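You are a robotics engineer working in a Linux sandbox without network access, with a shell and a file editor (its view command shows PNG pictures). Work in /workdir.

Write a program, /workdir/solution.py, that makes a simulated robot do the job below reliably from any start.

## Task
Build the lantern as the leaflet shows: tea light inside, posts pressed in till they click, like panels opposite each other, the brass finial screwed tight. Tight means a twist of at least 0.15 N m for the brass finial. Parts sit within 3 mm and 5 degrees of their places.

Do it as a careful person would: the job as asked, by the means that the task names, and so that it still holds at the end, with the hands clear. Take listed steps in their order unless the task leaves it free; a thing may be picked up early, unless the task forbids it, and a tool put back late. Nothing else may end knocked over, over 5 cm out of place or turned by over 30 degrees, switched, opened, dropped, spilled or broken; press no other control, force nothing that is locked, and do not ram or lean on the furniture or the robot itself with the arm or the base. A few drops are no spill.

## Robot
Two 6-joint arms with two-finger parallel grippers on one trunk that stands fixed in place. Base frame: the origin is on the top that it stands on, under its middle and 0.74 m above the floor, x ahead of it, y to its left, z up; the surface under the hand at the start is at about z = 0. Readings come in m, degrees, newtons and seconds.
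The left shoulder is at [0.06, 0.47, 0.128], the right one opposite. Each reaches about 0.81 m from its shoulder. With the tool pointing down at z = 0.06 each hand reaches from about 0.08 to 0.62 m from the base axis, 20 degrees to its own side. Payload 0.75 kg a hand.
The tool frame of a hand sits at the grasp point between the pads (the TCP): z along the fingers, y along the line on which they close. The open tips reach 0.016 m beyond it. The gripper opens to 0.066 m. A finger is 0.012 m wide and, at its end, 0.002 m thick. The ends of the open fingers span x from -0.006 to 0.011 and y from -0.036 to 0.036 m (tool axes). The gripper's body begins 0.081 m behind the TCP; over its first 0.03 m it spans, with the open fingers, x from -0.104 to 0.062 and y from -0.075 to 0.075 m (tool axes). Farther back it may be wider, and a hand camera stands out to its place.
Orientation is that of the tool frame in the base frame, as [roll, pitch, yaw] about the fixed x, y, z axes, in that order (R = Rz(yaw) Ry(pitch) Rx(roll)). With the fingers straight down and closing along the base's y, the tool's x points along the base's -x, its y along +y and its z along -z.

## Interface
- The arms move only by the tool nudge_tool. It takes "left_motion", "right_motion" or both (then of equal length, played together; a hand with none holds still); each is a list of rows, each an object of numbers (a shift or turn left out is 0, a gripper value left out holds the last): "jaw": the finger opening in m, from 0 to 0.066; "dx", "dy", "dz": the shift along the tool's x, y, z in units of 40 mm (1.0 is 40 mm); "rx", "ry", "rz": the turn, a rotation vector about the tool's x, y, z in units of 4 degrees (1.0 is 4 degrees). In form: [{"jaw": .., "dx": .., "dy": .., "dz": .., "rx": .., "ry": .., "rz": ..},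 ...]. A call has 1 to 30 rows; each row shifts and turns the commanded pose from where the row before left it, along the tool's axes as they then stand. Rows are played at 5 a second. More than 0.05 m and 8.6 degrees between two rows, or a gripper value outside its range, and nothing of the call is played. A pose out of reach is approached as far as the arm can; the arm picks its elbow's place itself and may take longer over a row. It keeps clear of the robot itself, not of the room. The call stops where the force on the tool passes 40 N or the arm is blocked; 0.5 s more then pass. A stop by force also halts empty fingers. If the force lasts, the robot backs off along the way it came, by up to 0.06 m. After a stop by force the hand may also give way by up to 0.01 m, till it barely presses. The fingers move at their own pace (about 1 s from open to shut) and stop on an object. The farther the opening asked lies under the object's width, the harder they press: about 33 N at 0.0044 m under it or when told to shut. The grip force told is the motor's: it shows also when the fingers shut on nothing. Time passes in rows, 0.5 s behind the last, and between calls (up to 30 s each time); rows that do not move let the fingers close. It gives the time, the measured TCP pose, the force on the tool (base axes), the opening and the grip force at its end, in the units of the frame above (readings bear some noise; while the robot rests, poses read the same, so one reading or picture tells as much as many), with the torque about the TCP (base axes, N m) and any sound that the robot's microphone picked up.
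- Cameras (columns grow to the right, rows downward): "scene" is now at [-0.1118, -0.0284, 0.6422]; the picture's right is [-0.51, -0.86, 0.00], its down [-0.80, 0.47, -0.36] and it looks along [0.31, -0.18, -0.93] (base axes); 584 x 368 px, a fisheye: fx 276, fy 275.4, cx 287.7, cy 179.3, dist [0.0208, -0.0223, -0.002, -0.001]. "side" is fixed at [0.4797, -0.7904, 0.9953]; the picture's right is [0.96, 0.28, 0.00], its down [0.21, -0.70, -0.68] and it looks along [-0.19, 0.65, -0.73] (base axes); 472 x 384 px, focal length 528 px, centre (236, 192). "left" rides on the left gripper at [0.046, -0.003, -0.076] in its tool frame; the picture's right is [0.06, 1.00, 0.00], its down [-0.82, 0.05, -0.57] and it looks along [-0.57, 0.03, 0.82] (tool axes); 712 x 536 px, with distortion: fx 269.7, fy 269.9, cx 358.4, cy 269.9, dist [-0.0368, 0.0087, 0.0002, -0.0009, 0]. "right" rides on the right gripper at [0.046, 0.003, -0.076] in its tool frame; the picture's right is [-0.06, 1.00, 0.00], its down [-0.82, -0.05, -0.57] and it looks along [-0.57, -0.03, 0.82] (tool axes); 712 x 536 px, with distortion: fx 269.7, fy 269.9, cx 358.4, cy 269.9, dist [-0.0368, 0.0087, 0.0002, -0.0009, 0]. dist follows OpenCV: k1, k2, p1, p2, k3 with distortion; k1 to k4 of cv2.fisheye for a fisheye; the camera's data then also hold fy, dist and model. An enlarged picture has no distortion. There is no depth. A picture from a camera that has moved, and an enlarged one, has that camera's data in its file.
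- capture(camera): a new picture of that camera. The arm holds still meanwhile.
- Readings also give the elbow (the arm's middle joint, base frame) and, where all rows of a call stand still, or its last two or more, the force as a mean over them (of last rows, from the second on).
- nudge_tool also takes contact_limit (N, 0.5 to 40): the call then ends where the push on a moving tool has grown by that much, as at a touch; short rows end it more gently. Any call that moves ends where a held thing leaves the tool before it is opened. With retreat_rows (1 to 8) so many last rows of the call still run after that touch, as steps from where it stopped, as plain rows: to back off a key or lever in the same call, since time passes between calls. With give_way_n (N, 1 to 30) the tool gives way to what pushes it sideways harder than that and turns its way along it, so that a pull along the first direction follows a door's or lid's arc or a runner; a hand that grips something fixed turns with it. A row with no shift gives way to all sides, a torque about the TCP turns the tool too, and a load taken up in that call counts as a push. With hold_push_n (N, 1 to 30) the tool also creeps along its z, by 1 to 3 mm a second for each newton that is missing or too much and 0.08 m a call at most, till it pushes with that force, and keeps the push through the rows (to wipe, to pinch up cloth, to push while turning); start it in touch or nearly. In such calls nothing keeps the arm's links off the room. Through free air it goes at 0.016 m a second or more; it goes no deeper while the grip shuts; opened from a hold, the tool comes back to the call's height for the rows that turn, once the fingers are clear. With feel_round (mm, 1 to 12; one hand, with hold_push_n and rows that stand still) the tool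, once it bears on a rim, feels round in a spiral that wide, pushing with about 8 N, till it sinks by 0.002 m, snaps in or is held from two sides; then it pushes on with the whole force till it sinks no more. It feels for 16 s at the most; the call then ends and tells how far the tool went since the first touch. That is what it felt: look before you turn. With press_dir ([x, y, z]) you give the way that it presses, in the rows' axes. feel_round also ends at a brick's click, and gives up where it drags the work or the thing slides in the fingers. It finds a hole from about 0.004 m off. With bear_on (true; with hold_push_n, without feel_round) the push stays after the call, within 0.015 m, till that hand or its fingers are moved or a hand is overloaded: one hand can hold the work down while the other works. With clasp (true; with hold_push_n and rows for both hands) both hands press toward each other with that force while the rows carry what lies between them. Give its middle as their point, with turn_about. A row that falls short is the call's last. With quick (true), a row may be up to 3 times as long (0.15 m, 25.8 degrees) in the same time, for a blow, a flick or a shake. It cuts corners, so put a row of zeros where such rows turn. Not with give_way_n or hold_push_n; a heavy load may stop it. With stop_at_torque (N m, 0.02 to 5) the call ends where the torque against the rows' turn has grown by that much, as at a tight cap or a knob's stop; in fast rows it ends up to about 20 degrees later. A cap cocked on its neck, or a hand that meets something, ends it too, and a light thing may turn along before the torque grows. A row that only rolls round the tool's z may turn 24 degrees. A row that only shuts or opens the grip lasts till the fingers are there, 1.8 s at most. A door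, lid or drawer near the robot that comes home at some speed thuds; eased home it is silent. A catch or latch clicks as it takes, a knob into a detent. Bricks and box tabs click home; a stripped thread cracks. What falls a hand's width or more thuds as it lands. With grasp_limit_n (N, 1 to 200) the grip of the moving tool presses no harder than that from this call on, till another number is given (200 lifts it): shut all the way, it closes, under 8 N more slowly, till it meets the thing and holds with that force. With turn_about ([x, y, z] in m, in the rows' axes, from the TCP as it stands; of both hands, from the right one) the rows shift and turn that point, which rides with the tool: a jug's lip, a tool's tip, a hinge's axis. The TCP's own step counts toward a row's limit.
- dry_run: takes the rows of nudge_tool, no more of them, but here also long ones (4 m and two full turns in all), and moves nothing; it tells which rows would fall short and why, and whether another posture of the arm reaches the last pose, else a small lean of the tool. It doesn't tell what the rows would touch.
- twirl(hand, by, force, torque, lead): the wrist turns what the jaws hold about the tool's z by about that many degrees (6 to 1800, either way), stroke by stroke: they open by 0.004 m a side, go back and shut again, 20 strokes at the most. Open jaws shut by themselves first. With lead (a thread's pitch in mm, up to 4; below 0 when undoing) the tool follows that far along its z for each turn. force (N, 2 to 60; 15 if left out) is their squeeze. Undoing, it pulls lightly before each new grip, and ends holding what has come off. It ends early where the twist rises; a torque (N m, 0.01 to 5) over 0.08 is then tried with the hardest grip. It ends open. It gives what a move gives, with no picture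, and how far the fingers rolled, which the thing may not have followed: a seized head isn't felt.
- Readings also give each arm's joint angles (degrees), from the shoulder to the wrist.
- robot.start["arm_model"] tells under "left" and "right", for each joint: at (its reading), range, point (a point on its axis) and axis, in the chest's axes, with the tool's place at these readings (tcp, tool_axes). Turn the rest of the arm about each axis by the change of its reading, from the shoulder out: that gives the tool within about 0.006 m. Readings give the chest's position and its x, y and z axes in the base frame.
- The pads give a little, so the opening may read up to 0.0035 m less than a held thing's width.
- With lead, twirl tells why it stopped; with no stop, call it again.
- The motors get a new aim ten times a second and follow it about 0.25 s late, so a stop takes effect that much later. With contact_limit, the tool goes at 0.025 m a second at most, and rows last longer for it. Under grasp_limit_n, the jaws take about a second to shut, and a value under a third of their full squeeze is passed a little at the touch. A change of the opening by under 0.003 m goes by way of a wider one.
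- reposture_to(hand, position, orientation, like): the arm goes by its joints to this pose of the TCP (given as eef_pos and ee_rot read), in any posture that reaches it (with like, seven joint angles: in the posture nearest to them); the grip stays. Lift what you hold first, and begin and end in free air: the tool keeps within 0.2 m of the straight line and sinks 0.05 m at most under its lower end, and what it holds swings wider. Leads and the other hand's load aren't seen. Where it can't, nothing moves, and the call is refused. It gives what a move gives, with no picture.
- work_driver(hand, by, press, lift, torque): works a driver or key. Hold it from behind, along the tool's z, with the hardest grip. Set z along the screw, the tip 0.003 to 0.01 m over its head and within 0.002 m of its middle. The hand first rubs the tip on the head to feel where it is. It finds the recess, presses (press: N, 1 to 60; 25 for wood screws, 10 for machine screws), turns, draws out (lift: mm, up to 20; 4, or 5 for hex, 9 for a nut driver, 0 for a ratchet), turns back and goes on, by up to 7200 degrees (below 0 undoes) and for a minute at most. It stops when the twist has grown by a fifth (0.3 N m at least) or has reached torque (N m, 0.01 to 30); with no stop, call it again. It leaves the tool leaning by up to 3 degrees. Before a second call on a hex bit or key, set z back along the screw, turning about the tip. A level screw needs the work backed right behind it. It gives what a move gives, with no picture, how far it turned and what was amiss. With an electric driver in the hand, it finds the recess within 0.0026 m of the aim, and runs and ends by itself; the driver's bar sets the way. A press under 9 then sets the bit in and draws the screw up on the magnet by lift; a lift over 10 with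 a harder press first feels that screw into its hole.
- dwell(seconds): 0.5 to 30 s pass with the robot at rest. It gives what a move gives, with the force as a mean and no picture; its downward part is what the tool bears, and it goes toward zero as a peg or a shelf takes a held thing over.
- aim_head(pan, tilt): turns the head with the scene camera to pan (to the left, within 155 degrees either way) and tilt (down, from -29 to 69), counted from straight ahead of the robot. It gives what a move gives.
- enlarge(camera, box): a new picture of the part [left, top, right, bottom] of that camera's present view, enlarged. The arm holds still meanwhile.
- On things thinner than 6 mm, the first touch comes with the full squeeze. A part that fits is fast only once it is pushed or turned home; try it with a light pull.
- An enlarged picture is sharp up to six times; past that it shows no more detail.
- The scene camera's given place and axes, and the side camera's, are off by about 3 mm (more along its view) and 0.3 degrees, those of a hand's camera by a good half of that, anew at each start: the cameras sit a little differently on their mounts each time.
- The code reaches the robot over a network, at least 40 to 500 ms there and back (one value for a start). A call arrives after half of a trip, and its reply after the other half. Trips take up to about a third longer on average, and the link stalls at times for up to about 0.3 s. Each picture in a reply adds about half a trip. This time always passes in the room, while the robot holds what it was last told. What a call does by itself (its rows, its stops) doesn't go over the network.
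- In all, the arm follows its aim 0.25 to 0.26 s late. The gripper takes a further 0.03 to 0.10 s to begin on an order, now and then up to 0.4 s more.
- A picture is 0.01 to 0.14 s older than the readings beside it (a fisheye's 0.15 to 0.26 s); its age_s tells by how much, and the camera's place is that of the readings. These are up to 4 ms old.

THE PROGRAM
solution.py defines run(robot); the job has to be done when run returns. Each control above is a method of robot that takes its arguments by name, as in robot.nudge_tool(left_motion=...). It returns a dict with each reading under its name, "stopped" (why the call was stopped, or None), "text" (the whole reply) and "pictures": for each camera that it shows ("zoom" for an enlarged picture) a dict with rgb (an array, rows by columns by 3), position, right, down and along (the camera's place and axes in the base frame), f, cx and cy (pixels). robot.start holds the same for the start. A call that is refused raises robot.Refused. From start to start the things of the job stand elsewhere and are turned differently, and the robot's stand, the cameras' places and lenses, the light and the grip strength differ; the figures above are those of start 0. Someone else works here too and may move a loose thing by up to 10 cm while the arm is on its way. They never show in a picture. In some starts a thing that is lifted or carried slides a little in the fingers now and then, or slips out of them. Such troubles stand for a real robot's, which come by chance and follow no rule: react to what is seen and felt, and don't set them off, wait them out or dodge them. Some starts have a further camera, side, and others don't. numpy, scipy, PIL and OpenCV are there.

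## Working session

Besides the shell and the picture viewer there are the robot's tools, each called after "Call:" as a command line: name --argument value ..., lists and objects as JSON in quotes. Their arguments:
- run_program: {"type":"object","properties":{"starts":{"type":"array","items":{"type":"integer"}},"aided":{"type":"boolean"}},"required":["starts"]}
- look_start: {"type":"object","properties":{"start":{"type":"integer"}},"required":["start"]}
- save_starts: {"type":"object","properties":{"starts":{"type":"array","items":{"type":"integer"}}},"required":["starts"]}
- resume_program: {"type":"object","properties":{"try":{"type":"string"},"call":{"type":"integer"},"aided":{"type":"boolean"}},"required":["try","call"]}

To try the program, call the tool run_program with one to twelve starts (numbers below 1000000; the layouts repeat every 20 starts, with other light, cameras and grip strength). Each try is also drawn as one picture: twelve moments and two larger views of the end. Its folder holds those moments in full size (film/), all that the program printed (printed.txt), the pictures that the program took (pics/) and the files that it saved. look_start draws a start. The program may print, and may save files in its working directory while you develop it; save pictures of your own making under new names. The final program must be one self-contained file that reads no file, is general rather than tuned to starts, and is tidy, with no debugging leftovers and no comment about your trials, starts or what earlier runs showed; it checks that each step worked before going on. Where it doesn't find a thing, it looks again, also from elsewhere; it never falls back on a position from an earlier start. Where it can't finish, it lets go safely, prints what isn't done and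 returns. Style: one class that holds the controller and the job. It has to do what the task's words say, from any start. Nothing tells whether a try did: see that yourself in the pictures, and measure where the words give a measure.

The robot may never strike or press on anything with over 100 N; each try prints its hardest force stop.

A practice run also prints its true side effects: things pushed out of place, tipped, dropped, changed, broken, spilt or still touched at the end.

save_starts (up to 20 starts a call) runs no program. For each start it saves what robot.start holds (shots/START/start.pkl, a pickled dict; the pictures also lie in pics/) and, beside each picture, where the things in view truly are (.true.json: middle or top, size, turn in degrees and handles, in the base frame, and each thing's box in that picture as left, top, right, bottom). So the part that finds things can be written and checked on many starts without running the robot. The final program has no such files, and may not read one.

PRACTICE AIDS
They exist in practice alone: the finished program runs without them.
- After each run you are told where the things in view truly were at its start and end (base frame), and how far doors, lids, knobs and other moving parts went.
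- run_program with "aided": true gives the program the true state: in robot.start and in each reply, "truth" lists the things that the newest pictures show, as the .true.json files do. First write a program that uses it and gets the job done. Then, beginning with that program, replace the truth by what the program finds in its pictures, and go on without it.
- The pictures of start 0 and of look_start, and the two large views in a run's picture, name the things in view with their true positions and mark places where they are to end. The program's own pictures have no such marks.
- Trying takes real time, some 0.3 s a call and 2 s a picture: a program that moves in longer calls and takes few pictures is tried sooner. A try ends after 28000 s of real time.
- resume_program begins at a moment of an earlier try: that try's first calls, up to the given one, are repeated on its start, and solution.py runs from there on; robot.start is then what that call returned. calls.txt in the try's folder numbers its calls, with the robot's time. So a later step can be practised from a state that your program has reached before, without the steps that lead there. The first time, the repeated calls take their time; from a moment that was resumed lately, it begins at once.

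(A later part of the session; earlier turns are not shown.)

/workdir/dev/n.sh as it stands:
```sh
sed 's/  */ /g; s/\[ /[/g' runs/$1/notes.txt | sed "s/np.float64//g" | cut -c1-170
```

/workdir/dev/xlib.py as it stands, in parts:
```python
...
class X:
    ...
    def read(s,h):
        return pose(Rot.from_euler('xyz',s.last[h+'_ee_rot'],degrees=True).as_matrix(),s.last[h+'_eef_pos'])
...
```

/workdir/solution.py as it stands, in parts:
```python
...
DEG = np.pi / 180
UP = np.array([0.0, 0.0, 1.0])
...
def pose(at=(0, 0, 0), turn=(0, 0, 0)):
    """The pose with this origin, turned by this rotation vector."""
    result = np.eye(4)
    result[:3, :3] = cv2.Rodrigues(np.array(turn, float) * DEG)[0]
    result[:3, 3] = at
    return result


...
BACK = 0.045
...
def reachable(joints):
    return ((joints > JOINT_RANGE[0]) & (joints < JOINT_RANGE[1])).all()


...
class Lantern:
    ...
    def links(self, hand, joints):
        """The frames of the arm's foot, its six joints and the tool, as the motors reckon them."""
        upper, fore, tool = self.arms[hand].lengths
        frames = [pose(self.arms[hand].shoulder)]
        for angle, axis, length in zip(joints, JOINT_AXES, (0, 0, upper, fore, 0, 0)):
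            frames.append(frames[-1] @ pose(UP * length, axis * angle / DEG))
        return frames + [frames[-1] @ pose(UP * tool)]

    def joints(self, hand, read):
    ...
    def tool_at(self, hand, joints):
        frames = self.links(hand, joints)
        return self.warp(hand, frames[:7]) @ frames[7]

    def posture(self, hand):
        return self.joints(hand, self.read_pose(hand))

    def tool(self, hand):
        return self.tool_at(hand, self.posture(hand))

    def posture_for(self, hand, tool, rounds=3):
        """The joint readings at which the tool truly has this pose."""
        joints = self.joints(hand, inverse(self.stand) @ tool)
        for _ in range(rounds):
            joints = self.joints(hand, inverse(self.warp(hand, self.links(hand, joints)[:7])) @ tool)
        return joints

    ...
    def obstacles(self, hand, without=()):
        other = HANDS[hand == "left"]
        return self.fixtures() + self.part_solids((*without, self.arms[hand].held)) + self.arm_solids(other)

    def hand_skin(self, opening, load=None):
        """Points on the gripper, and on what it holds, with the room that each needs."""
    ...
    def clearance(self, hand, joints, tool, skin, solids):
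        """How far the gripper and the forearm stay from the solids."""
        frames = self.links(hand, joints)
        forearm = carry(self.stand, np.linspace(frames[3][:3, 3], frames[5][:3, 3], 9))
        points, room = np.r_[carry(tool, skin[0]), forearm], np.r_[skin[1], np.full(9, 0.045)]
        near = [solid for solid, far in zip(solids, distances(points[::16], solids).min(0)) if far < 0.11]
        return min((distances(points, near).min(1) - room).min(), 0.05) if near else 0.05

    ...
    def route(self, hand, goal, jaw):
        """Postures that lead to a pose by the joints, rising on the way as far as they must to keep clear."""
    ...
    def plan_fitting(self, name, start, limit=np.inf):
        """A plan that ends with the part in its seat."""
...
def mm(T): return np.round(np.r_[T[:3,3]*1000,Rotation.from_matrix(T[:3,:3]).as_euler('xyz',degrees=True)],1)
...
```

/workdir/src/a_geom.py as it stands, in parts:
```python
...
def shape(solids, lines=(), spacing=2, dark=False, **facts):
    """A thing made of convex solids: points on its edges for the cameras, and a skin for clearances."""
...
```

```bash
cd /workdir; sh dev/n.sh 028_start15 | grep -v " near \|checkp\|options" | cut -c1-135; sh dev/n.sh 028_start1 | grep -v " near \|checkp" | cut -c1-135 | tail -n 44
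```

```text
[5 8s] fit base [-0.1 0.2 9. 0. -0. -0. ] d [-0.1 0.2 0. 0. -0. -0. ] 0.47 505
[5 8s] stand [-315.9 -6.1 0. 0. 0. 0.1]
[19 44s] PLAN copper step left [161.8 2.7 29.5 -180. 15. 151. ] 0.7
[21 50s] fit copper step [163.5 2.4 9.3 -0.1 0.1 151.4] d [0.5 0.4 0.3 0. -0.1 0.4] 0.43 128
[24 56s] gripped [1.8 -1.6 -0. -0.2 -0.4 -0.3] 0.0408
[28 63s] fit copper step [118.9 221.6 85.2 0.7 0.1 -176.8] d [-0.9 -0.2 0.6 0.2 0.6 0.3] 0.38 226
[28 63s] fit roof [122.5 223.3 9.4 -0. -0. -87. ] d [0.5 1.3 -0.1 -0. 0. 0. ] 0.33 513
[31 69s] TRY copper step 0.035 [-0.2 -0.4 37.1 -0.2 -0.2 -0. ] [0.6 1.1 32.8 -0. -0.2 0.2] [2.2, -1.7, 4.1] IN
[34 75s] TRY copper step 0.023 [-0.1 -1. 25.8 -0.1 -0.3 -0.1] [-0. -0.5 22.2 -0.2 -0.3 -0. ] [3.0, -4.2, 9.4] blocked
[36 78s] TRY copper step 0.023 [-1.2 -0.7 24.7 0.2 0.2 -0.2] [0.5 -0.6 22.9 -0. -0.2 -0.1] [0.7, -2.0, 11.1] blocked
[39 83s] TRY copper step 0.023 [-0.2 -0.2 23.8 0.1 0.1 -0.1] [0.4 -0.5 23.3 -0. -0.1 0. ] [-1.4, -1.0, 8.2] blocked
[42 84s] fit copper step [120.6 224.8 54.9 -0.4 -1. -177. ] d [-0.2 0. -0.2 -0.2 0.4 0. ] 0.36 222
[42 84s] fit roof [121.8 223.6 9.3 -0. 0. -87. ] d [-0.7 0.3 -0.2 0. 0. -0. ] 0.32 409
[45 91s] TRY copper step 0.023 [-0.8 -0.4 25.4 -0. 0.1 -0.1] [-0.3 0. 22.6 -0.3 -0.5 0.3] [2.0, -3.5, 8.7] blocked
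[48 96s] TRY copper step 0.023 [-1. -0.7 25.2 -0. -0.1 0.1] [-0.6 -0.9 23.1 -0.2 -0.3 0.1] [1.3, -2.8, 9.3] blocked
[50 99s] TRY copper step 0.023 [-0.5 -1.3 24.6 -0.2 -0. -0.3] [-0.4 0.3 22.6 0.2 0.1 -0.2] [-1.7, -0.4, 7.3] blocked
[53 104s] TRY copper step 0.023 [0. 0.4 25.9 -0.1 0.1 -0.1] [0.6 0.5 23.2 -0.2 -0.2 -0.2] [0.3, -1.5, 8.2] blocked
[56 106s] fit copper step [120.7 225.2 56.2 -0.4 -0.3 -177. ] d [-0.2 -0. 0.2 0.1 -0.1 -0.1] 0.37 223
[56 106s] fit roof [121.3 223.6 9.1 -0. 0. -87.1] d [-0.5 -0. -0.1 0. 0. -0.2] 0.32 409
[59 112s] TRY copper step 0.023 [-0.9 -0.4 24.6 0.1 -0.1 -0.2] [-0.1 0.2 22.5 0.1 -0. 0. ] [-0.5, -1.1, 8.1] blocked
[62 117s] TRY copper step 0.023 [0.6 -0.4 24.7 -0.3 -0. -0. ] [0.8 1.1 23.3 0. 0.1 0.3] [-0.1, 0.5, 7.0] blocked
[64 120s] TRY copper step 0.023 [-0.4 -0.2 25.4 0. 0.1 0.1] [-0.9 -0.3 22.6 -0.2 -0. -0.1] [-0.3, -1.6, 7.7] blocked
[67 126s] TRY copper step 0.023 [-0.6 -1.4 25.1 0. -0. -0.2] [0.4 -1.5 23.4 -0.2 -0.1 -0.2] [-1.0, -0.6, 8.0] blocked
[70 127s] fit copper step [120.2 224.4 54.9 -0.4 -1.6 -177. ] d [0.3 -0.3 -0.3 -0.2 1.2 -0. ] 0.32 214
[70 127s] fit roof [121.3 223. 9.2 -0. 0. -87.2] d [-0. -0.5 0. 0. 0. -0.1] 0.31 414
[74 135s] TRY copper step 0.023 [-0. -0.1 25.6 0. -0.1 -0.1] [0. 0.4 22.7 -0.2 -0.2 0.2] [0.6, -2.0, 11.1] blocked
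[77 140s] TRY copper step 0.023 [-0.9 -0.2 25.6 0. -0.1 -0.1] [0. -0.9 23.2 -0.1 -0.2 -0.1] [-1.3, -0.9, 6.5] blocked
[81 147s] TRY copper step 0.023 [0.4 -1.5 24.6 -0.1 0. -0.1] [1.2 0. 22.7 -0.3 -0. 0. ] [0.2, -2.4, 10.7] blocked
[86 156s] TRY copper step 0.023 [-0.8 -0.2 24.6 0.2 -0.1 -0.1] [-0.3 0.9 22.5 0. -0.3 -0.1] [-0.1, -0.9, 5.6] blocked
[89 157s] fit copper step [119. 224.7 56.7 -0.6 0.3 -177.1] d [-0.3 0.3 0.2 0.3 -0.8 0. ] 0.35 219
[89 157s] fit roof [120.6 223.4 9.1 -0. 0.1 -87.3] d [-0.7 0.3 -0.1 0. 0. -0.1] 0.32 407
[94 167s] TRY copper step 0.023 [-0.7 -1.9 25.1 0. -0. -0. ] [0.5 -1.5 22.7 -0.1 -0.1 0. ] [0.4, -2.5, 11.6] blocked
[30 81s] move [8. 3. -3.9] -> [0.8 1.4 -3.2] [0.5, -1.9, 4.0]
[31 83s] move [8. -1.5 -1.5 -2.9] -> [0.5 0.6 -4.2] [-3.5, 12.4, -0.6]
[32 85s] move [8. -1.5 -1.5 -8.7] -> [1. -0.3 -6.9] [1.1, 0.0, 7.0]
[33 87s] move [0. 1. -0.3 -8. ] -> [0.7 -1.7 -9.5] [4.4, -10.4, 1.1]
[34 88s] HEARD snap
[34 88s] move [0. 1. -0.3 -10.5] -> [0.4 -1.8 -10.7] [1.2, -5.2, 6.7]
[37 93s] PLAN post 1 left [5. 227.1 74.8 180. 20. 90. ] 0.3
[39 99s] fit post 1 [5.1 225.3 8.9 -0.4 -0. 0. ] d [0.1 0.3 -0.1 -0.4 -0. 0. ] 0.38 180
[42 105s] gripped [-1.4 0.1 -1.4 0.1 0.4 0.1] 0.0154
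[43 108s] options [((0.0), [-1.0, -1.0], 8), ((0.0), [-1.0, 1.0], 8), ((0.0), [1.0, -1.0], 8), ((0.1), [1.0, 1.0], 8), ((0.0), [-1.0, 1
[47 117s] fit post 1 [-43.7 -44.3 40.8 8.4 -9.6 -0.4] d [0.8 -0.6 0.1 -0.2 -0.8 -0.2] 0.36 120
[47 117s] fit base [-0. 0.2 9.1 -0. 0. -0.1] d [-0.3 -0.1 0. -0. 0. -0. ] 0.4 443
[52 129s] move [8. 3. -3.9] -> [3. 2.5 -1.4] [1.1, -4.0, 3.3]
[53 131s] move [8. -1.5 -1.5 -1.1] -> [-1.7 -0.1 0.9] [-0.6, 13.9, -2.3]
[54 133s] move [8. -1.5 -1.5 -6.9] -> [-1.6 -2.2 -0.7] [0.5, 1.5, 5.8]
[55 134s] move [8. -2. -2. -1.1] -> [-2.8 -1. 0.9] [-1.1, 14.2, -1.9]
[56 136s] move [8. -2. -2. -6.9] -> [-3. -4.5 -0.8] [1.6, -5.0, 9.0]
[57 138s] move [8. -2.5 -2.5 -1.1] -> [-2.8 -1. 0.7] [-1.3, 13.6, -2.8]
[58 139s] move [8. -2.5 -2.5 -6.9] -> [-2.8 -4.4 -1. ] [1.0, -3.7, 8.5]
[59 141s] move [8. -3. -3. -1.1] -> [-3.1 -1.9 -0.2] [-1.2, 14.3, -2.0]
[60 143s] move [8. -3. -3. -6.9] -> [-2.6 -5.7 -1. ] [0.7, -5.3, 7.6]
[61 144s] move [8 3 9] -> [4. 4.8 5.7] [-0.1, -3.1, -4.7]
[64 146s] fit post 1 [-46.9 -43.4 41.7 8.9 -7.2 -0.6] d [-0.6 0.7 -0.2 0.5 0.6 0.2] 0.37 120
[64 146s] fit base [-0.1 0.1 9.2 -0. 0. -0.1] d [-0. -0.1 0. -0. 0. 0. ] 0.4 439
[66 152s] move [8. 3. -3.9] -> [3. 2. -1.5] [0.0, 0.1, 2.3]
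[67 153s] move [8. -1.5 -1.5 -1.2] -> [-1. -0.5 1.2] [-1.6, 14.0, -1.4]
[68 155s] move [8. -1.5 -1.5 -7. ] -> [-2. -2.7 -1.1] [0.3, -3.6, 7.3]
[69 157s] move [8. -2. -2. -1.2] -> [-2.4 -1.6 1.5] [-0.7, 12.8, -0.7]
[70 158s] move [8. -2. -2. -7.] -> [-2.1 -4.1 -1.1] [2.1, -7.0, 8.9]
[71 160s] move [8. -2.5 -2.5 -1.2] -> [-2.6 -1.5 -0.5] [-0.5, 13.0, -2.2]
[72 162s] move [8. -2.5 -2.5 -7. ] -> [-2.8 -3.7 -1.1] [1.2, 0.6, 5.3]
[73 163s] move [8. -3. -3. -1.2] -> [-3.4 -1.8 1.1] [-0.8, 14.2, -2.0]
[74 165s] move [8. -3. -3. -7.] -> [-2.1 -4.6 -1.1] [1.3, -3.8, 7.2]
[75 167s] move [8 3 9] -> [5.3 5.7 4.4] [-1.1, 0.1, -5.3]
[78 169s] fit post 1 [-43.9 -48.5 41.5 -8.2 -8. -0. ] d [0.6 0.5 0.7 -0.3 0.1 -0.7] 0.27 225
[78 169s] fit base [-0.2 0.2 9.2 -0. 0. 0.1] d [-0.1 0.1 0. 0. 0. 0.2] 0.36 532
[83 181s] move [8. 3. -3.9] -> [3.6 3.8 -1.8] [1.4, -0.8, 4.8]
[84 183s] move [8. -1.5 -1.5 -1.5] -> [1.4 1.3 -2.7] [4.3, -14.0, -1.7]
[85 185s] move [8. -1.5 -1.5 -7.3] -> [1.2 1.6 -5.3] [2.7, -7.3, 2.5]
[86 187s] move [0. 1.2 1.5 -8. ] -> [0.5 0.6 -8.8] [-3.1, 13.1, 0.1]
[87 188s] move [0. 1.2 1.5 -10.5] -> [0.4 0.7 -9. ] [-2.4, 5.3, 5.2]
[88 189s] HEARD snap
[88 189s] pressed 4 [-0.4 -0.2 0.2 -0.1 0.2 -0.4] [-1.7, 4.4, 6.6]
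[91 194s] PLAN post 4 left [-52.1 170. 74.8 180. 20. 180. ] 0.4
```

```bash
cd /workdir; ls runs/028_start15/pics/*.png | tr '\n' ' '; python3 - <<'E'
import cv2,numpy as np,glob
d='runs/028_start15/'
a=[cv2.imread(d+f'fit_{n:03d}_copperstep.png')[:, :400] for n in (28,42,56,89)]
b=[cv2.imread(d+f'fit_{n:03d}_roof.png') for n in (42,89)]
z=sorted(glob.glob(d+'pics/*zoom.png'))[-2:]
z=[cv2.imread(p) for p in z]; z=[(255*(i/255)**0.7).astype(np.uint8)[:536] for i in z]; z=np.hstack(z); z=np.pad(z,((0,0),(0,1600-z.shape[1]),(0,0)))
cv2.imwrite('out/a.png',np.vstack([np.hstack(a),np.hstack(b),z]))
E
```

```text
runs/028_start15/pics/000_left.png runs/028_start15/pics/000_right.png runs/028_start15/pics/000_scene.png runs/028_start15/pics/000_side.png runs/028_start15/pics/005_scene.png runs/028_start15/pics/006_zoom.png runs/028_start15/pics/009_zoom.png runs/028_start15/pics/011_zoom.png runs/028_start15/pics/014_zoom.png runs/028_start15/pics/018_zoom.png runs/028_start15/pics/020_zoom.png runs/028_start15/pics/023_zoom.png runs/028_start15/pics/027_zoom.png runs/028_start15/pics/035_zoom.png runs/028_start15/pics/036_zoom.png runs/028_start15/pics/052_zoom.png runs/028_start15/pics/053_zoom.png runs/028_start15/pics/070_zoom.png runs/028_start15/pics/071_zoom.png runs/028_start15/pics/087_zoom.png runs/028_start15/pics/088_zoom.png runs/028_start15/pics/110_zoom.png runs/028_start15/pics/111_zoom.png 
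```

View /workdir/out/a.png

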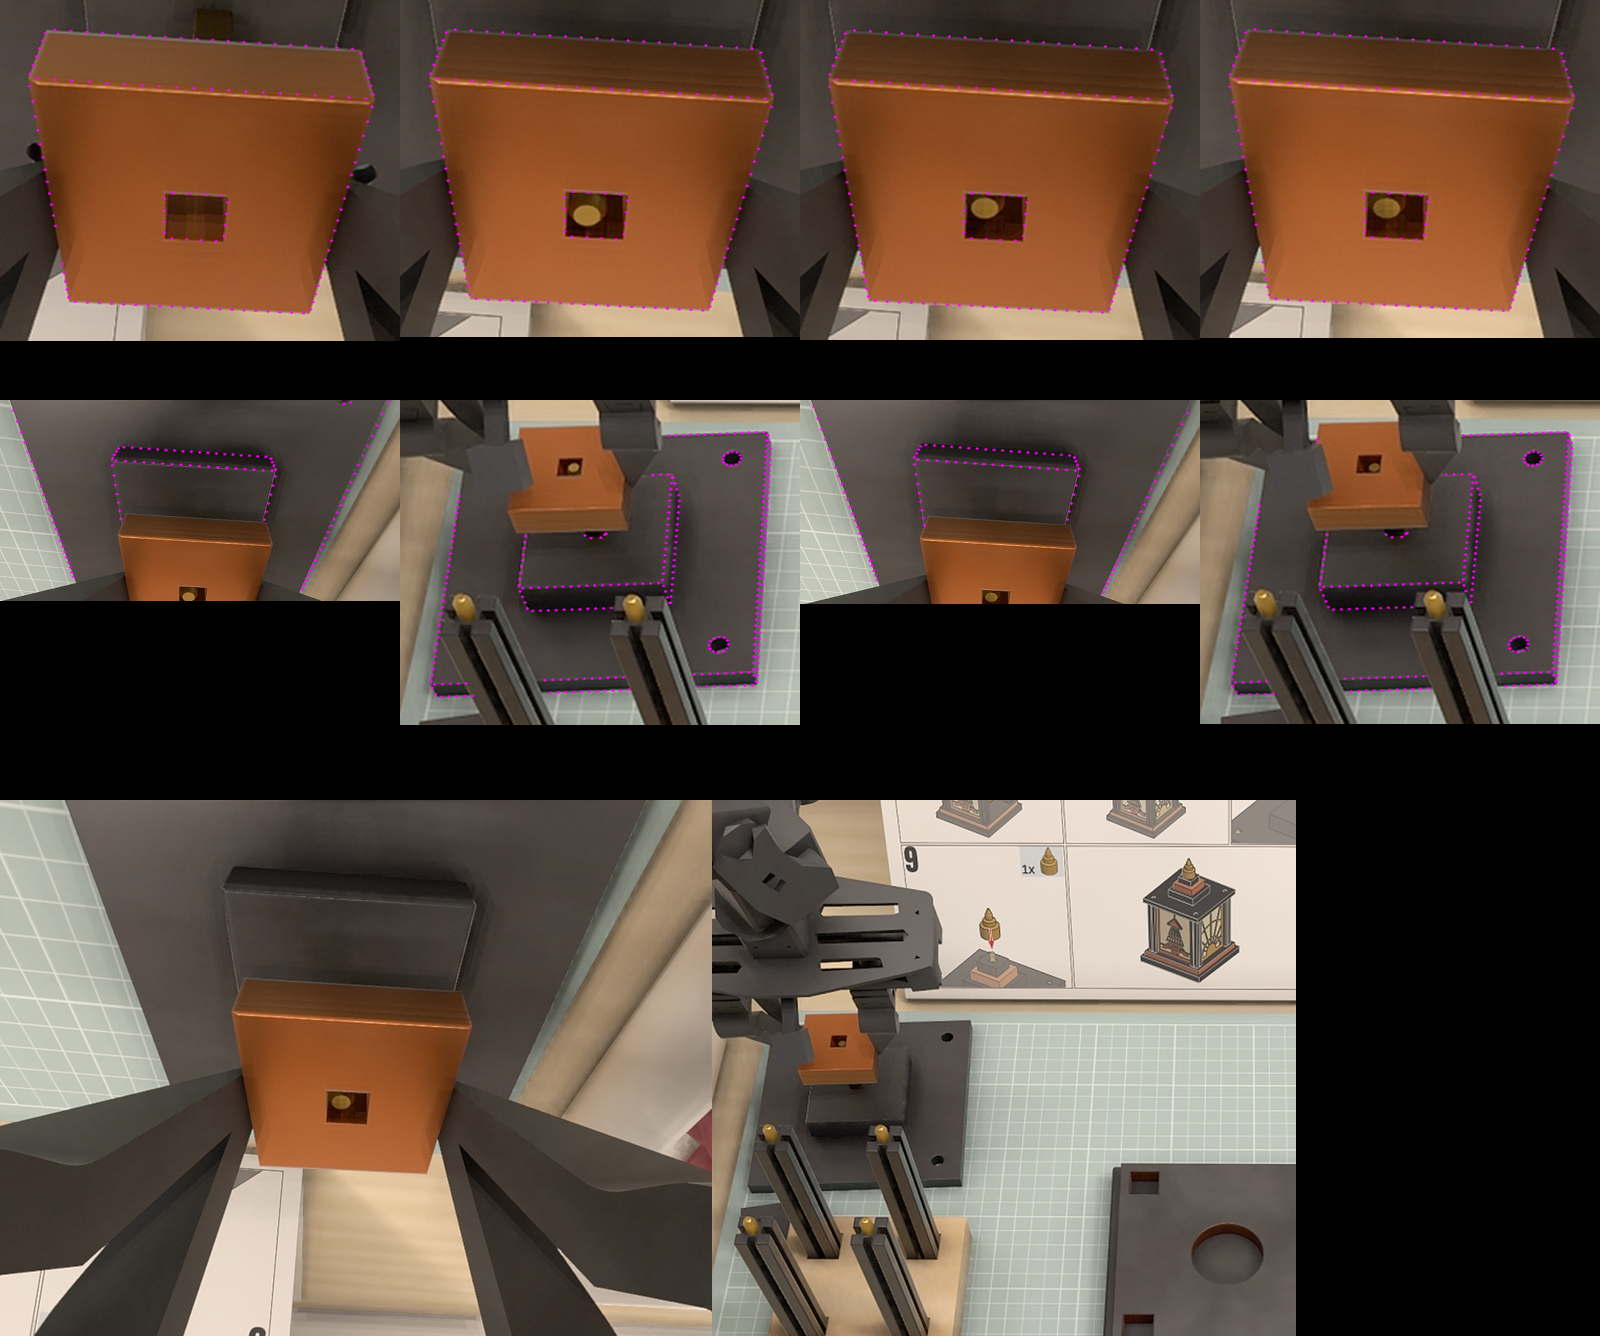

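```bash
cd /workdir; cat > dev/r1.py <<'E'
import sys
exec(open('/workdir/solution.py').read().split('def main')[0])
run,ck=sys.argv[1:3]; s=int(run.split('start')[1])%20
x=Lantern.__new__(Lantern); x.__dict__.update(pickle.load(open(f'runs/{run}/ck_{ck}.pkl','rb')))
x.note=lambda *a: print(*a)
E
cat dev/r1.py - > /tmp/r.py <<'E'
plan=x.plan_fitting('post 4',x.parts['post 4'].pose); h=plan.hand
goal=x.parts['post 4'].pose@plan.grip@pose(UP*-BACK)
print(h,mm(x.tool(h)),mm(goal),x.readings[h+'_width'],x.posture(h)/DEG,x.posture_for(h,goal)/DEG)
skin=x.hand_skin(0.032); solids=x.obstacles(h)
for q in (x.posture(h),x.posture_for(h,goal)):
    print('room',x.clearance(h,q,x.tool_at(h,q),skin,solids))
    for k in (0.01,0.02,0.045,0.075,0.11):
        j=x.joints(h,pose(UP*k)@x.links(h,q)[7]); print(k,reachable(j),j/DEG,round(x.clearance(h,j,x.tool_at(h,j),skin,solids),4))
print(x.route(h,goal,0.032) is not None)
E
python3 /tmp/r.py 028_start1 10
```

```text
left [ -49.   -28.7  126.3 -179.6   19.3   90.1] [-67.5 170.  117.1 180.   20.  180. ] 0.0322 [-76.83  29.09  76.1   -5.87  53.34  14.73] [-87.48   4.24 110.84  22.04  62.6  -97.85]
room 0.004961251409726206
0.01 True [-76.83  28.61  74.85  -5.75  55.06  14.51] 0.0049
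0.02 True [-76.83  28.18  73.53  -5.63  56.79  14.3 ] 0.0048
0.045 True [-76.83  27.37  69.89  -5.37  61.22  13.81] 0.0152
0.075 True [-76.83  26.89  64.84  -5.13  66.73  13.24] 0.0398
0.11 True [-76.83  27.11  57.84  -4.91  73.49  12.61] 0.05
room 0.005999837176502045
0.01 True [-87.48   3.43 109.62  21.66  64.49 -97.01] 0.0059
0.02 True [-87.48   2.69 108.34  21.32  66.36 -96.19] 0.0057
0.045 True [-87.48   1.13 104.92  20.63  71.02 -94.28] 0.0161
0.075 True [-87.48  -0.18 100.35  20.03  76.53 -92.16] 0.0419
0.11 True [-87.48  -0.96  94.39  19.62  82.87 -89.83] 0.05
False
```

```bash
cd /workdir; ls; ls src dev; wc src/*.py dev/*.py; cat src/a_geom.py
```

```text
__pycache__
dev
out
pics
runs
shots
solution.py
src
start0
dev:
build.sh
devtail.py
dv.py
e1.py
e10.py
e11.py
e12.py
e13.py
e14.py
e15.py
e16.py
e17.py
e2.py
e3.py
e4.py
e5.py
e6.py
e7.py
e8.py
e9.py
geo.py
k1.py
k10.py
k11.py
k12.py
k13.py
k14.py
k15.py
k16.py
k17.py
k18.py
k19.py
k2.py
k20.py
k3.py
k4.py
k5.py
k6.py
k7.py
k8.py
k9.py
kin.py
lay.py
lg.py
loc.py
m1.py
m2.py
m3.py
m4.py
m5.py
m6.py
m7.py
meas.py
mock.py
n.sh
ov.py
p1.py
p1s.sh
r1.py
t1.py
t2.py
t3.py
t4.py
truth.py
xi.py
xlib.py
xs.py

src:
a_geom.py
b_vision.py
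c_arm.py
d_plan.py
f_job.py
   261   1647  12265 src/a_geom.py
   260   1746  13591 src/b_vision.py
   396   2405  21134 src/c_arm.py
   125    981   7775 src/d_plan.py
   239   1502  13289 src/f_job.py
    29     82   1493 dev/devtail.py
    22     72   1638 dev/dv.py
    18     33    834 dev/e1.py
    14     47    818 dev/e10.py
    17     67    929 dev/e11.py
    12     43    850 dev/e12.py
    35     99   2093 dev/e13.py
    37     94   2060 dev/e14.py
    55    167   3165 dev/e15.py
    25     86   1905 dev/e16.py
    38    114   1869 dev/e17.py
    40     78   2393 dev/e2.py
    34     88   1947 dev/e3.py
    44    106   3216 dev/e4.py
    31     96   2108 dev/e5.py
    21     92   1269 dev/e6.py
    18     46    847 dev/e7.py
    23     99   1684 dev/e8.py
    39    123   3079 dev/e9.py
    27     75   1507 dev/geo.py
    40    111   2259 dev/k1.py
    11     36    655 dev/k10.py
    17     47   1206 dev/k11.py
    25     71   1378 dev/k12.py
     7     19    458 dev/k13.py
    13     55    980 dev/k14.py
     6     43    595 dev/k15.py
     8     23    528 dev/k16.py
     6     43    526 dev/k17.py
     5     37    492 dev/k18.py
    28    115   1738 dev/k19.py
    52    166   3168 dev/k2.py
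    25     92   1733 dev/k20.py
    10     32    383 dev/k3.py
    24     79   1551 dev/k4.py
    14     41    833 dev/k5.py
    10     44    606 dev/k6.py
    19     97   1318 dev/k7.py
    18     78   1000 dev/k8.py
    27     98   1576 dev/k9.py
    17     41    935 dev/kin.py
    20     73    984 dev/lay.py
     9     42    920 dev/lg.py
    91    205   5209 dev/loc.py
    17     56    779 dev/m1.py
    29     93   1700 dev/m2.py
    30     91   1951 dev/m3.py
    11     30   1350 dev/m4.py
    21     80   1539 dev/m5.py
    14     61   1119 dev/m6.py
    13     58   1062 dev/m7.py
    59    191   3882 dev/meas.py
    32    125   2106 dev/mock.py
    15     46    994 dev/ov.py
    34    135   1957 dev/p1.py
     5     11    253 dev/r1.py
    14     36    712 dev/t1.py
    15     52   1378 dev/t2.py
    15     50   1061 dev/t3.py
    11     41    755 dev/t4.py
    14     70    973 dev/truth.py
    32    147   2046 dev/xi.py
    40    138   2230 dev/xlib.py
    15     53    898 dev/xs.py
  2798  13240 163534 total
"""Builds the art deco lantern of the leaflet with two arms.

All places are kept in the board's frame: its origin lies on the table under the middle of the
lantern, its axes run along the grid that is printed on the mat.  That grid tells where each camera
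truly is, and so also how the arms' readings err.  Parts are found by fitting the edges of their
known shapes to the pictures.  Lengths are in metres and angles in degrees, unless said otherwise.
"""
from types import SimpleNamespace

import cv2
import numpy as np
from scipy.spatial.transform import Rotation

MM = 0.001
DEG = np.pi / 180
UP = np.array([0.0, 0.0, 1.0])
HANDS = ("left", "right")
CORNERS = ((1, -1), (-1, -1), (1, 1), (-1, 1))


# ---------------------------------------------------------------------------- poses

def pose(at=(0, 0, 0), turn=(0, 0, 0)):
    """The pose with this origin, turned by this rotation vector."""
    result = np.eye(4)
    result[:3, :3] = cv2.Rodrigues(np.array(turn, float) * DEG)[0]
    result[:3, 3] = at
    return result


def inverse(frame):
    result = np.eye(4)
    result[:3, :3] = frame[:3, :3].T
    result[:3, 3] = -frame[:3, 3] @ frame[:3, :3]
    return result


def carry(frame, points):
    """Points given in a frame, in the axes in which the frame is given."""
    return np.asarray(points) @ frame[:3, :3].T + frame[:3, 3]


def gap(start, end):
    """Shift and turn (radians) from one pose to another, along the outer axes."""
    turn = Rotation.from_matrix(end[:3, :3] @ start[:3, :3].T).as_rotvec()
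    return np.r_[end[:3, 3] - start[:3, 3], turn]


def moved(frame, step):
    """The pose after a step as gap() gives it."""
    result = pose(turn=np.asarray(step[3:]) / DEG) @ frame
    result[:3, 3] = frame[:3, 3] + step[:3]
    return result


def raised(frame, height):
    return pose(UP * height) @ frame


def turned(frame, turns):
    """The frame turned about its own z in so many even steps."""
    return [frame @ pose(turn=(0, 0, yaw)) for yaw in np.arange(turns) * 360 / turns]


def yaw_of(frame):
    return np.arctan2(frame[1, 0] - frame[0, 1], frame[0, 0] + frame[1, 1]) / DEG


def lean_of(frame):
    return np.arccos(np.clip(frame[2, 2], -1, 1)) / DEG


def unit(vectors):
    return vectors / (np.linalg.norm(vectors, axis=-1, keepdims=True) + 1e-12)


# ---------------------------------------------------------------------------- shapes, drawn in mm

def ring(z, width, sides=4, at=(0, 0), depth=None):
    angles = (np.arange(sides) + 0.5) * 2 * np.pi / sides
    radius = 0.5 / np.cos(np.pi / sides)
    return np.c_[at[0] + width * radius * np.cos(angles),
                 at[1] + (depth or width) * radius * np.sin(angles), np.full(sides, z)] * MM


def loft(low, high):
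    """The convex solid between two rings.  Its edges hold both ends and both faces' normals."""
    def ahead(points):
        return np.roll(points, -1, 0)
    sides = unit(np.cross(ahead(low) - low, high - low))
    top = np.tile(unit(np.cross(high[1] - high[0], high[2] - high[1])), (len(low), 1))
    normals = np.r_[sides, top[:1], -top[:1]]
    corners = np.r_[low, high]
    edges = np.r_[np.stack([low, ahead(low), sides, -top], 1), np.stack([high, ahead(high), sides, top], 1),
                  np.stack([low, high, sides, np.roll(sides, 1, 0)], 1)]
    return SimpleNamespace(corners=corners, edges=edges,
                           planes=np.c_[normals, -(corners @ normals.T).max(0)])


def prism(low, high, width, sides=4, at=(0, 0), top=None):
    return loft(ring(low, width, sides, at), ring(high, top or width, sides, at))


def block(xs, ys, zs):
    return loft(*[ring(z, xs[1] - xs[0], 4, (np.mean(xs), np.mean(ys)), ys[1] - ys[0]) for z in zs])


def marks(points, normal=UP, closed=True):
    """Lines that show on a face, such as the rim of a hole."""
    normals = np.tile(normal, (len(points), 1))
    return np.stack([points, np.roll(points, -1, 0), normals, normals], 1)[:None if closed else -1]


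def along_edges(edges, spacing):
    """Evenly spread points on edges, and the edge of each."""
    counts = np.maximum(np.linalg.norm(edges[:, 1] - edges[:, 0], axis=1) / spacing, 1).astype(int)
    shares = np.concatenate([(np.arange(count) + 0.5) / count for count in counts])
    edges = np.repeat(edges, counts, 0)
    return edges[:, 0] + shares[:, None] * (edges[:, 1] - edges[:, 0]), edges


def shape(solids, lines=(), spacing=2, dark=False, **facts):
    """A thing made of convex solids: points on its edges for the cameras, and a skin for clearances."""
    outline = np.concatenate([solid.edges for solid in solids])
    points, edges = along_edges(np.concatenate([outline, *lines]), spacing * MM)
    corners = np.concatenate([solid.corners for solid in solids])
    skin = np.r_[corners, along_edges(outline, 0.011)[0]]
    skin = skin[np.unique(np.round(skin / 0.004), axis=0, return_index=True)[1]]
    return SimpleNamespace(solids=solids, points=points, tangents=unit(edges[:, 1] - edges[:, 0]),
                           faces=edges[:, 2:], corners=corners, skin=skin, dark=np.full(len(points), dark), **facts)


def joined(form, other, seat):
    """A shape with another one fixed to it."""
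    added = dict(points=carry(seat, other.points), corners=carry(seat, other.corners), skin=carry(seat, other.skin),
                 tangents=other.tangents @ seat[:3, :3].T, faces=other.faces @ seat[:3, :3].T, dark=other.dark)
    return SimpleNamespace(**{**vars(form), "solids": form.solids + placed(other.solids, seat),
                              **{key: np.concatenate([getattr(form, key), more]) for key, more in added.items()}})


def placed(solids, frame):
    back = inverse(frame)
    return [SimpleNamespace(corners=carry(frame, solid.corners), planes=solid.planes @ back) for solid in solids]


def distances(points, solids):
    """How far each point lies outside each solid (below zero inside it)."""
    planes = np.concatenate([solid.planes for solid in solids])
    starts = np.cumsum([0] + [len(solid.planes) for solid in solids[:-1]])
    return np.maximum.reduceat(points @ planes[:, :3].T + planes[:, 3], starts, 1)


def in_sight(points, eye, solids):
    """Which points no solid hides from the eye."""
    if not solids or not len(points):
        return np.ones(len(points), bool)
    planes = np.concatenate([solid.planes for solid in solids])
    starts = np.cumsum([0] + [len(solid.planes) for solid in solids[:-1]])
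    here = points @ planes[:, :3].T + planes[:, 3] + 0.15 * MM
    slope = planes[:, :3] @ eye + planes[:, 3] - here
    cross = -here / np.where(abs(slope) < 1e-9, 1e-9, slope)
    enter = np.maximum.reduceat(np.where(slope < 0, np.maximum(cross, 0), 0), starts, 1)
    leave = np.minimum.reduceat(np.where(slope < 0, 1, np.minimum(cross, 1)), starts, 1)
    return (enter >= leave).all(1)


def groove_lines():
    lines = []
    for yaw in (0, 90, 180, 270):
        side = pose(turn=(0, 0, yaw))
        lines += [marks(carry(side, np.array([[8, y, 10], [8, y, 116]]) * MM), side[:3, 0], False) for y in (-2, 2)]
    return lines


def finger(opening, side):
    """The two solids of one finger in the tool's frame."""
    inner = opening / MM / 2
    rings = [ring(z, width, 4, (x, side * (inner + near + thick / 2)), thick) for z, width, x, near, thick in
             ((-80, 60, 0, 6, 24), (-35, 41, 0, 3, 22), (16, 12, 2, 0, 3))]
    return [loft(rings[0], rings[1]), loft(rings[1], rings[2])]


# ---------------------------------------------------------------------------- the kit and the robot

MAT = 9 * MM
PITCH = np.array([0.00998, 0.01])
GRID_START = np.array([0.0001, 0.005])
SOCKET = 48
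SOCKETS = [(x * SOCKET, y * SOCKET) for x, y in CORNERS]

LOW_TILTS = (15, 30, 0, 42, -15, -30, 7, 22, 36, -7, -22)

# width: between the fingers; turns: how many ways round it looks the same; grips: the fingers' tilt and the height of
# their tips on it (mm), best first; lift: how far it is raised from where it stands; rims: how high above its seat it
# may catch on something on the way down; force: what presses it home (N)
PANEL = shape([block((-43.5, 43.5), (-1.5, 1.5), (0, 104))], spacing=3, width=0.003, turns=2,
              grips=[(10, 58), (20, 70), (0, 48), (30, 78), (-10, 58), (40, 84), (-20, 70), (50, 86), (-30, 78), (-42, 84)],
              lift=0.032, rims=[0.114, 0.106], force=5)
SHAPES = {
    "base": shape([prism(0, 11.7, 135.6), prism(11.7, 22.2, 124)],
                  [marks(ring(22.2, 40.2, 24))] + [marks(ring(22.2, 16.8, 4, at)) for at in SOCKETS], 3, True, turns=4),
    "tea light": shape([prism(0, 23.8, 37.7, 24), prism(23.8, 40, 9, 8, top=3)], [marks(ring(23.8, 30, 24))],
                       width=0.038, turns=24, grips=[(tilt, 15) for tilt in LOW_TILTS], lift=0.02, rims=[0.010], force=4),
    "post": shape([prism(0, 116, 16), prism(116, 121, 6.2, 12), prism(121, 124, 6.2, 12, top=2.5)], groove_lines(), 3, True,
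                  width=0.016, turns=4, grips=[(tilt, height) for height in (48, 66) for tilt in (30, 20, 40, 8, -15, -30)],
                  lift=0.032, rims=[0.010], force=15),
    "tree panel": PANEL,
    "sunburst panel": PANEL,
    "roof": shape([prism(0, 8.1, 124), prism(8.1, 22, 55.6), prism(22, 45, 7.7), prism(45, 57, 5.8, 12)],
                  [marks(ring(8.1, 7.5, 12, at)) for at in SOCKETS], 3, True,
                  width=0.056, turns=4, grips=[(tilt, 11) for tilt in LOW_TILTS], lift=0.02, rims=[0.008], force=6),
    "copper step": shape([prism(0, 12, 41.7)], [marks(ring(12, 9))], width=0.042, turns=4,
                         grips=[(tilt, 3) for tilt in LOW_TILTS], lift=0.02, rims=[0.035, 0.023], force=4),
    "black step": shape([prism(0, 12, 27.8)], [marks(ring(12, 9))], 1.5, True, width=0.028, turns=4,
                        grips=[(tilt, 3) for tilt in LOW_TILTS], lift=0.02, rims=[0.023, 0.011], force=4),
    "finial": shape([prism(0, 14.5, 23, 12), prism(14.5, 21.5, 15, 12), prism(21.5, 27.5, 8.8, 12),
                     prism(27.5, 36, 8.8, 12, top=1.5)], width=0.023, turns=24,
                    grips=[(tilt, 3) for tilt in sorted(LOW_TILTS, key=abs)], lift=0.02, rims=[0.011], force=4),
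}

# The leaflet's steps, each with the seat of its part in the frame of the base
STEPS = [(kind, pose(np.array(at) * MM, (0, 0, yaw))) for kind, at, yaw in (
    ("tea light", (0, 0, 12), 0), *[("post", (x, y, 12), 0) for x, y in SOCKETS],
    ("tree panel", (0, SOCKET, 22), 0), ("tree panel", (0, -SOCKET, 22), 0),
    ("sunburst panel", (SOCKET, 0, 22), 90), ("sunburst panel", (-SOCKET, 0, 22), 90),
    ("roof", (0, 0, 128), 0), ("copper step", (0, 0, 150), 0), ("black step", (0, 0, 162), 0), ("finial", (0, 0, 174), 0))]

BOARD = block((-100, 200), (-295, 295), (0, 9))
BOARD_SIDES = block((-100, 200), (-295, 295), (-900, 900))
HOLDER = block((-72, 27), (149, 246), (9, 29))
RACK = block((-72, 114), (-259, -151), (9, 29))
TABLE = block((-900, 900), (-900, 900), (-50, 0))
LEAFLET = loft(ring(0, 215, 4, (318, 8), 450), ring(270, 110, 4, (370, 8), 450))
TRAYS = [block((3, 265), sorted((side * 317, side * 520)), (0, 55)) for side in (1, -1)]
SHIRTS = [loft(ring(55, 220, 4, (135, y), 170), ring(125, 110, 4, (135, y), 80)) for y in (420, -420)]
SURROUNDINGS = [LEAFLET] + TRAYS + SHIRTS

PAD = np.array([0.001, 0.0, 0.009])
LENS = block((40, 61), (-9, 9), (-90, -70))
PALM = [block((-32, 31), (-76, 76), (-104, -80)), block((-33, 28), (-26, 26), (-215, -104)),
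        block((-104, -33), (-28, 28), (-136, -92))]
FINGER_SKIN = np.minimum(shape(finger(0, 1)).skin, [1, 1, 0.014])
PALM_SKIN = shape(PALM + [LENS]).skin
MAST = [prism(0, 30, 124, 8), prism(30, 600, 70, 8)]
PEDESTAL = prism(0, 170, 190, 8)

LYING = 45


def floor_at(points):
    """The height of the mat or the table under points."""
    return MAT * (distances(np.reshape(points, (-1, 3)), [BOARD_SIDES]).reshape(np.shape(points)[:-1]) < 0)


def resting(form, spot, yaw, lean):
    """The pose of a shape that leans toward a bearing, with its middle over a spot and its lowest point on the floor."""
    frame = pose(turn=(0, 0, yaw)) @ pose(turn=(0, lean, 0))
    corners = carry(frame, form.corners)
    frame[:3, 3] = spot - carry(frame, UP * 0.4 * form.corners[:, 2].max())
    frame[2, 3] = -(corners[:, 2] - floor_at(corners + frame[:3, 3])).min()
    return frame
```

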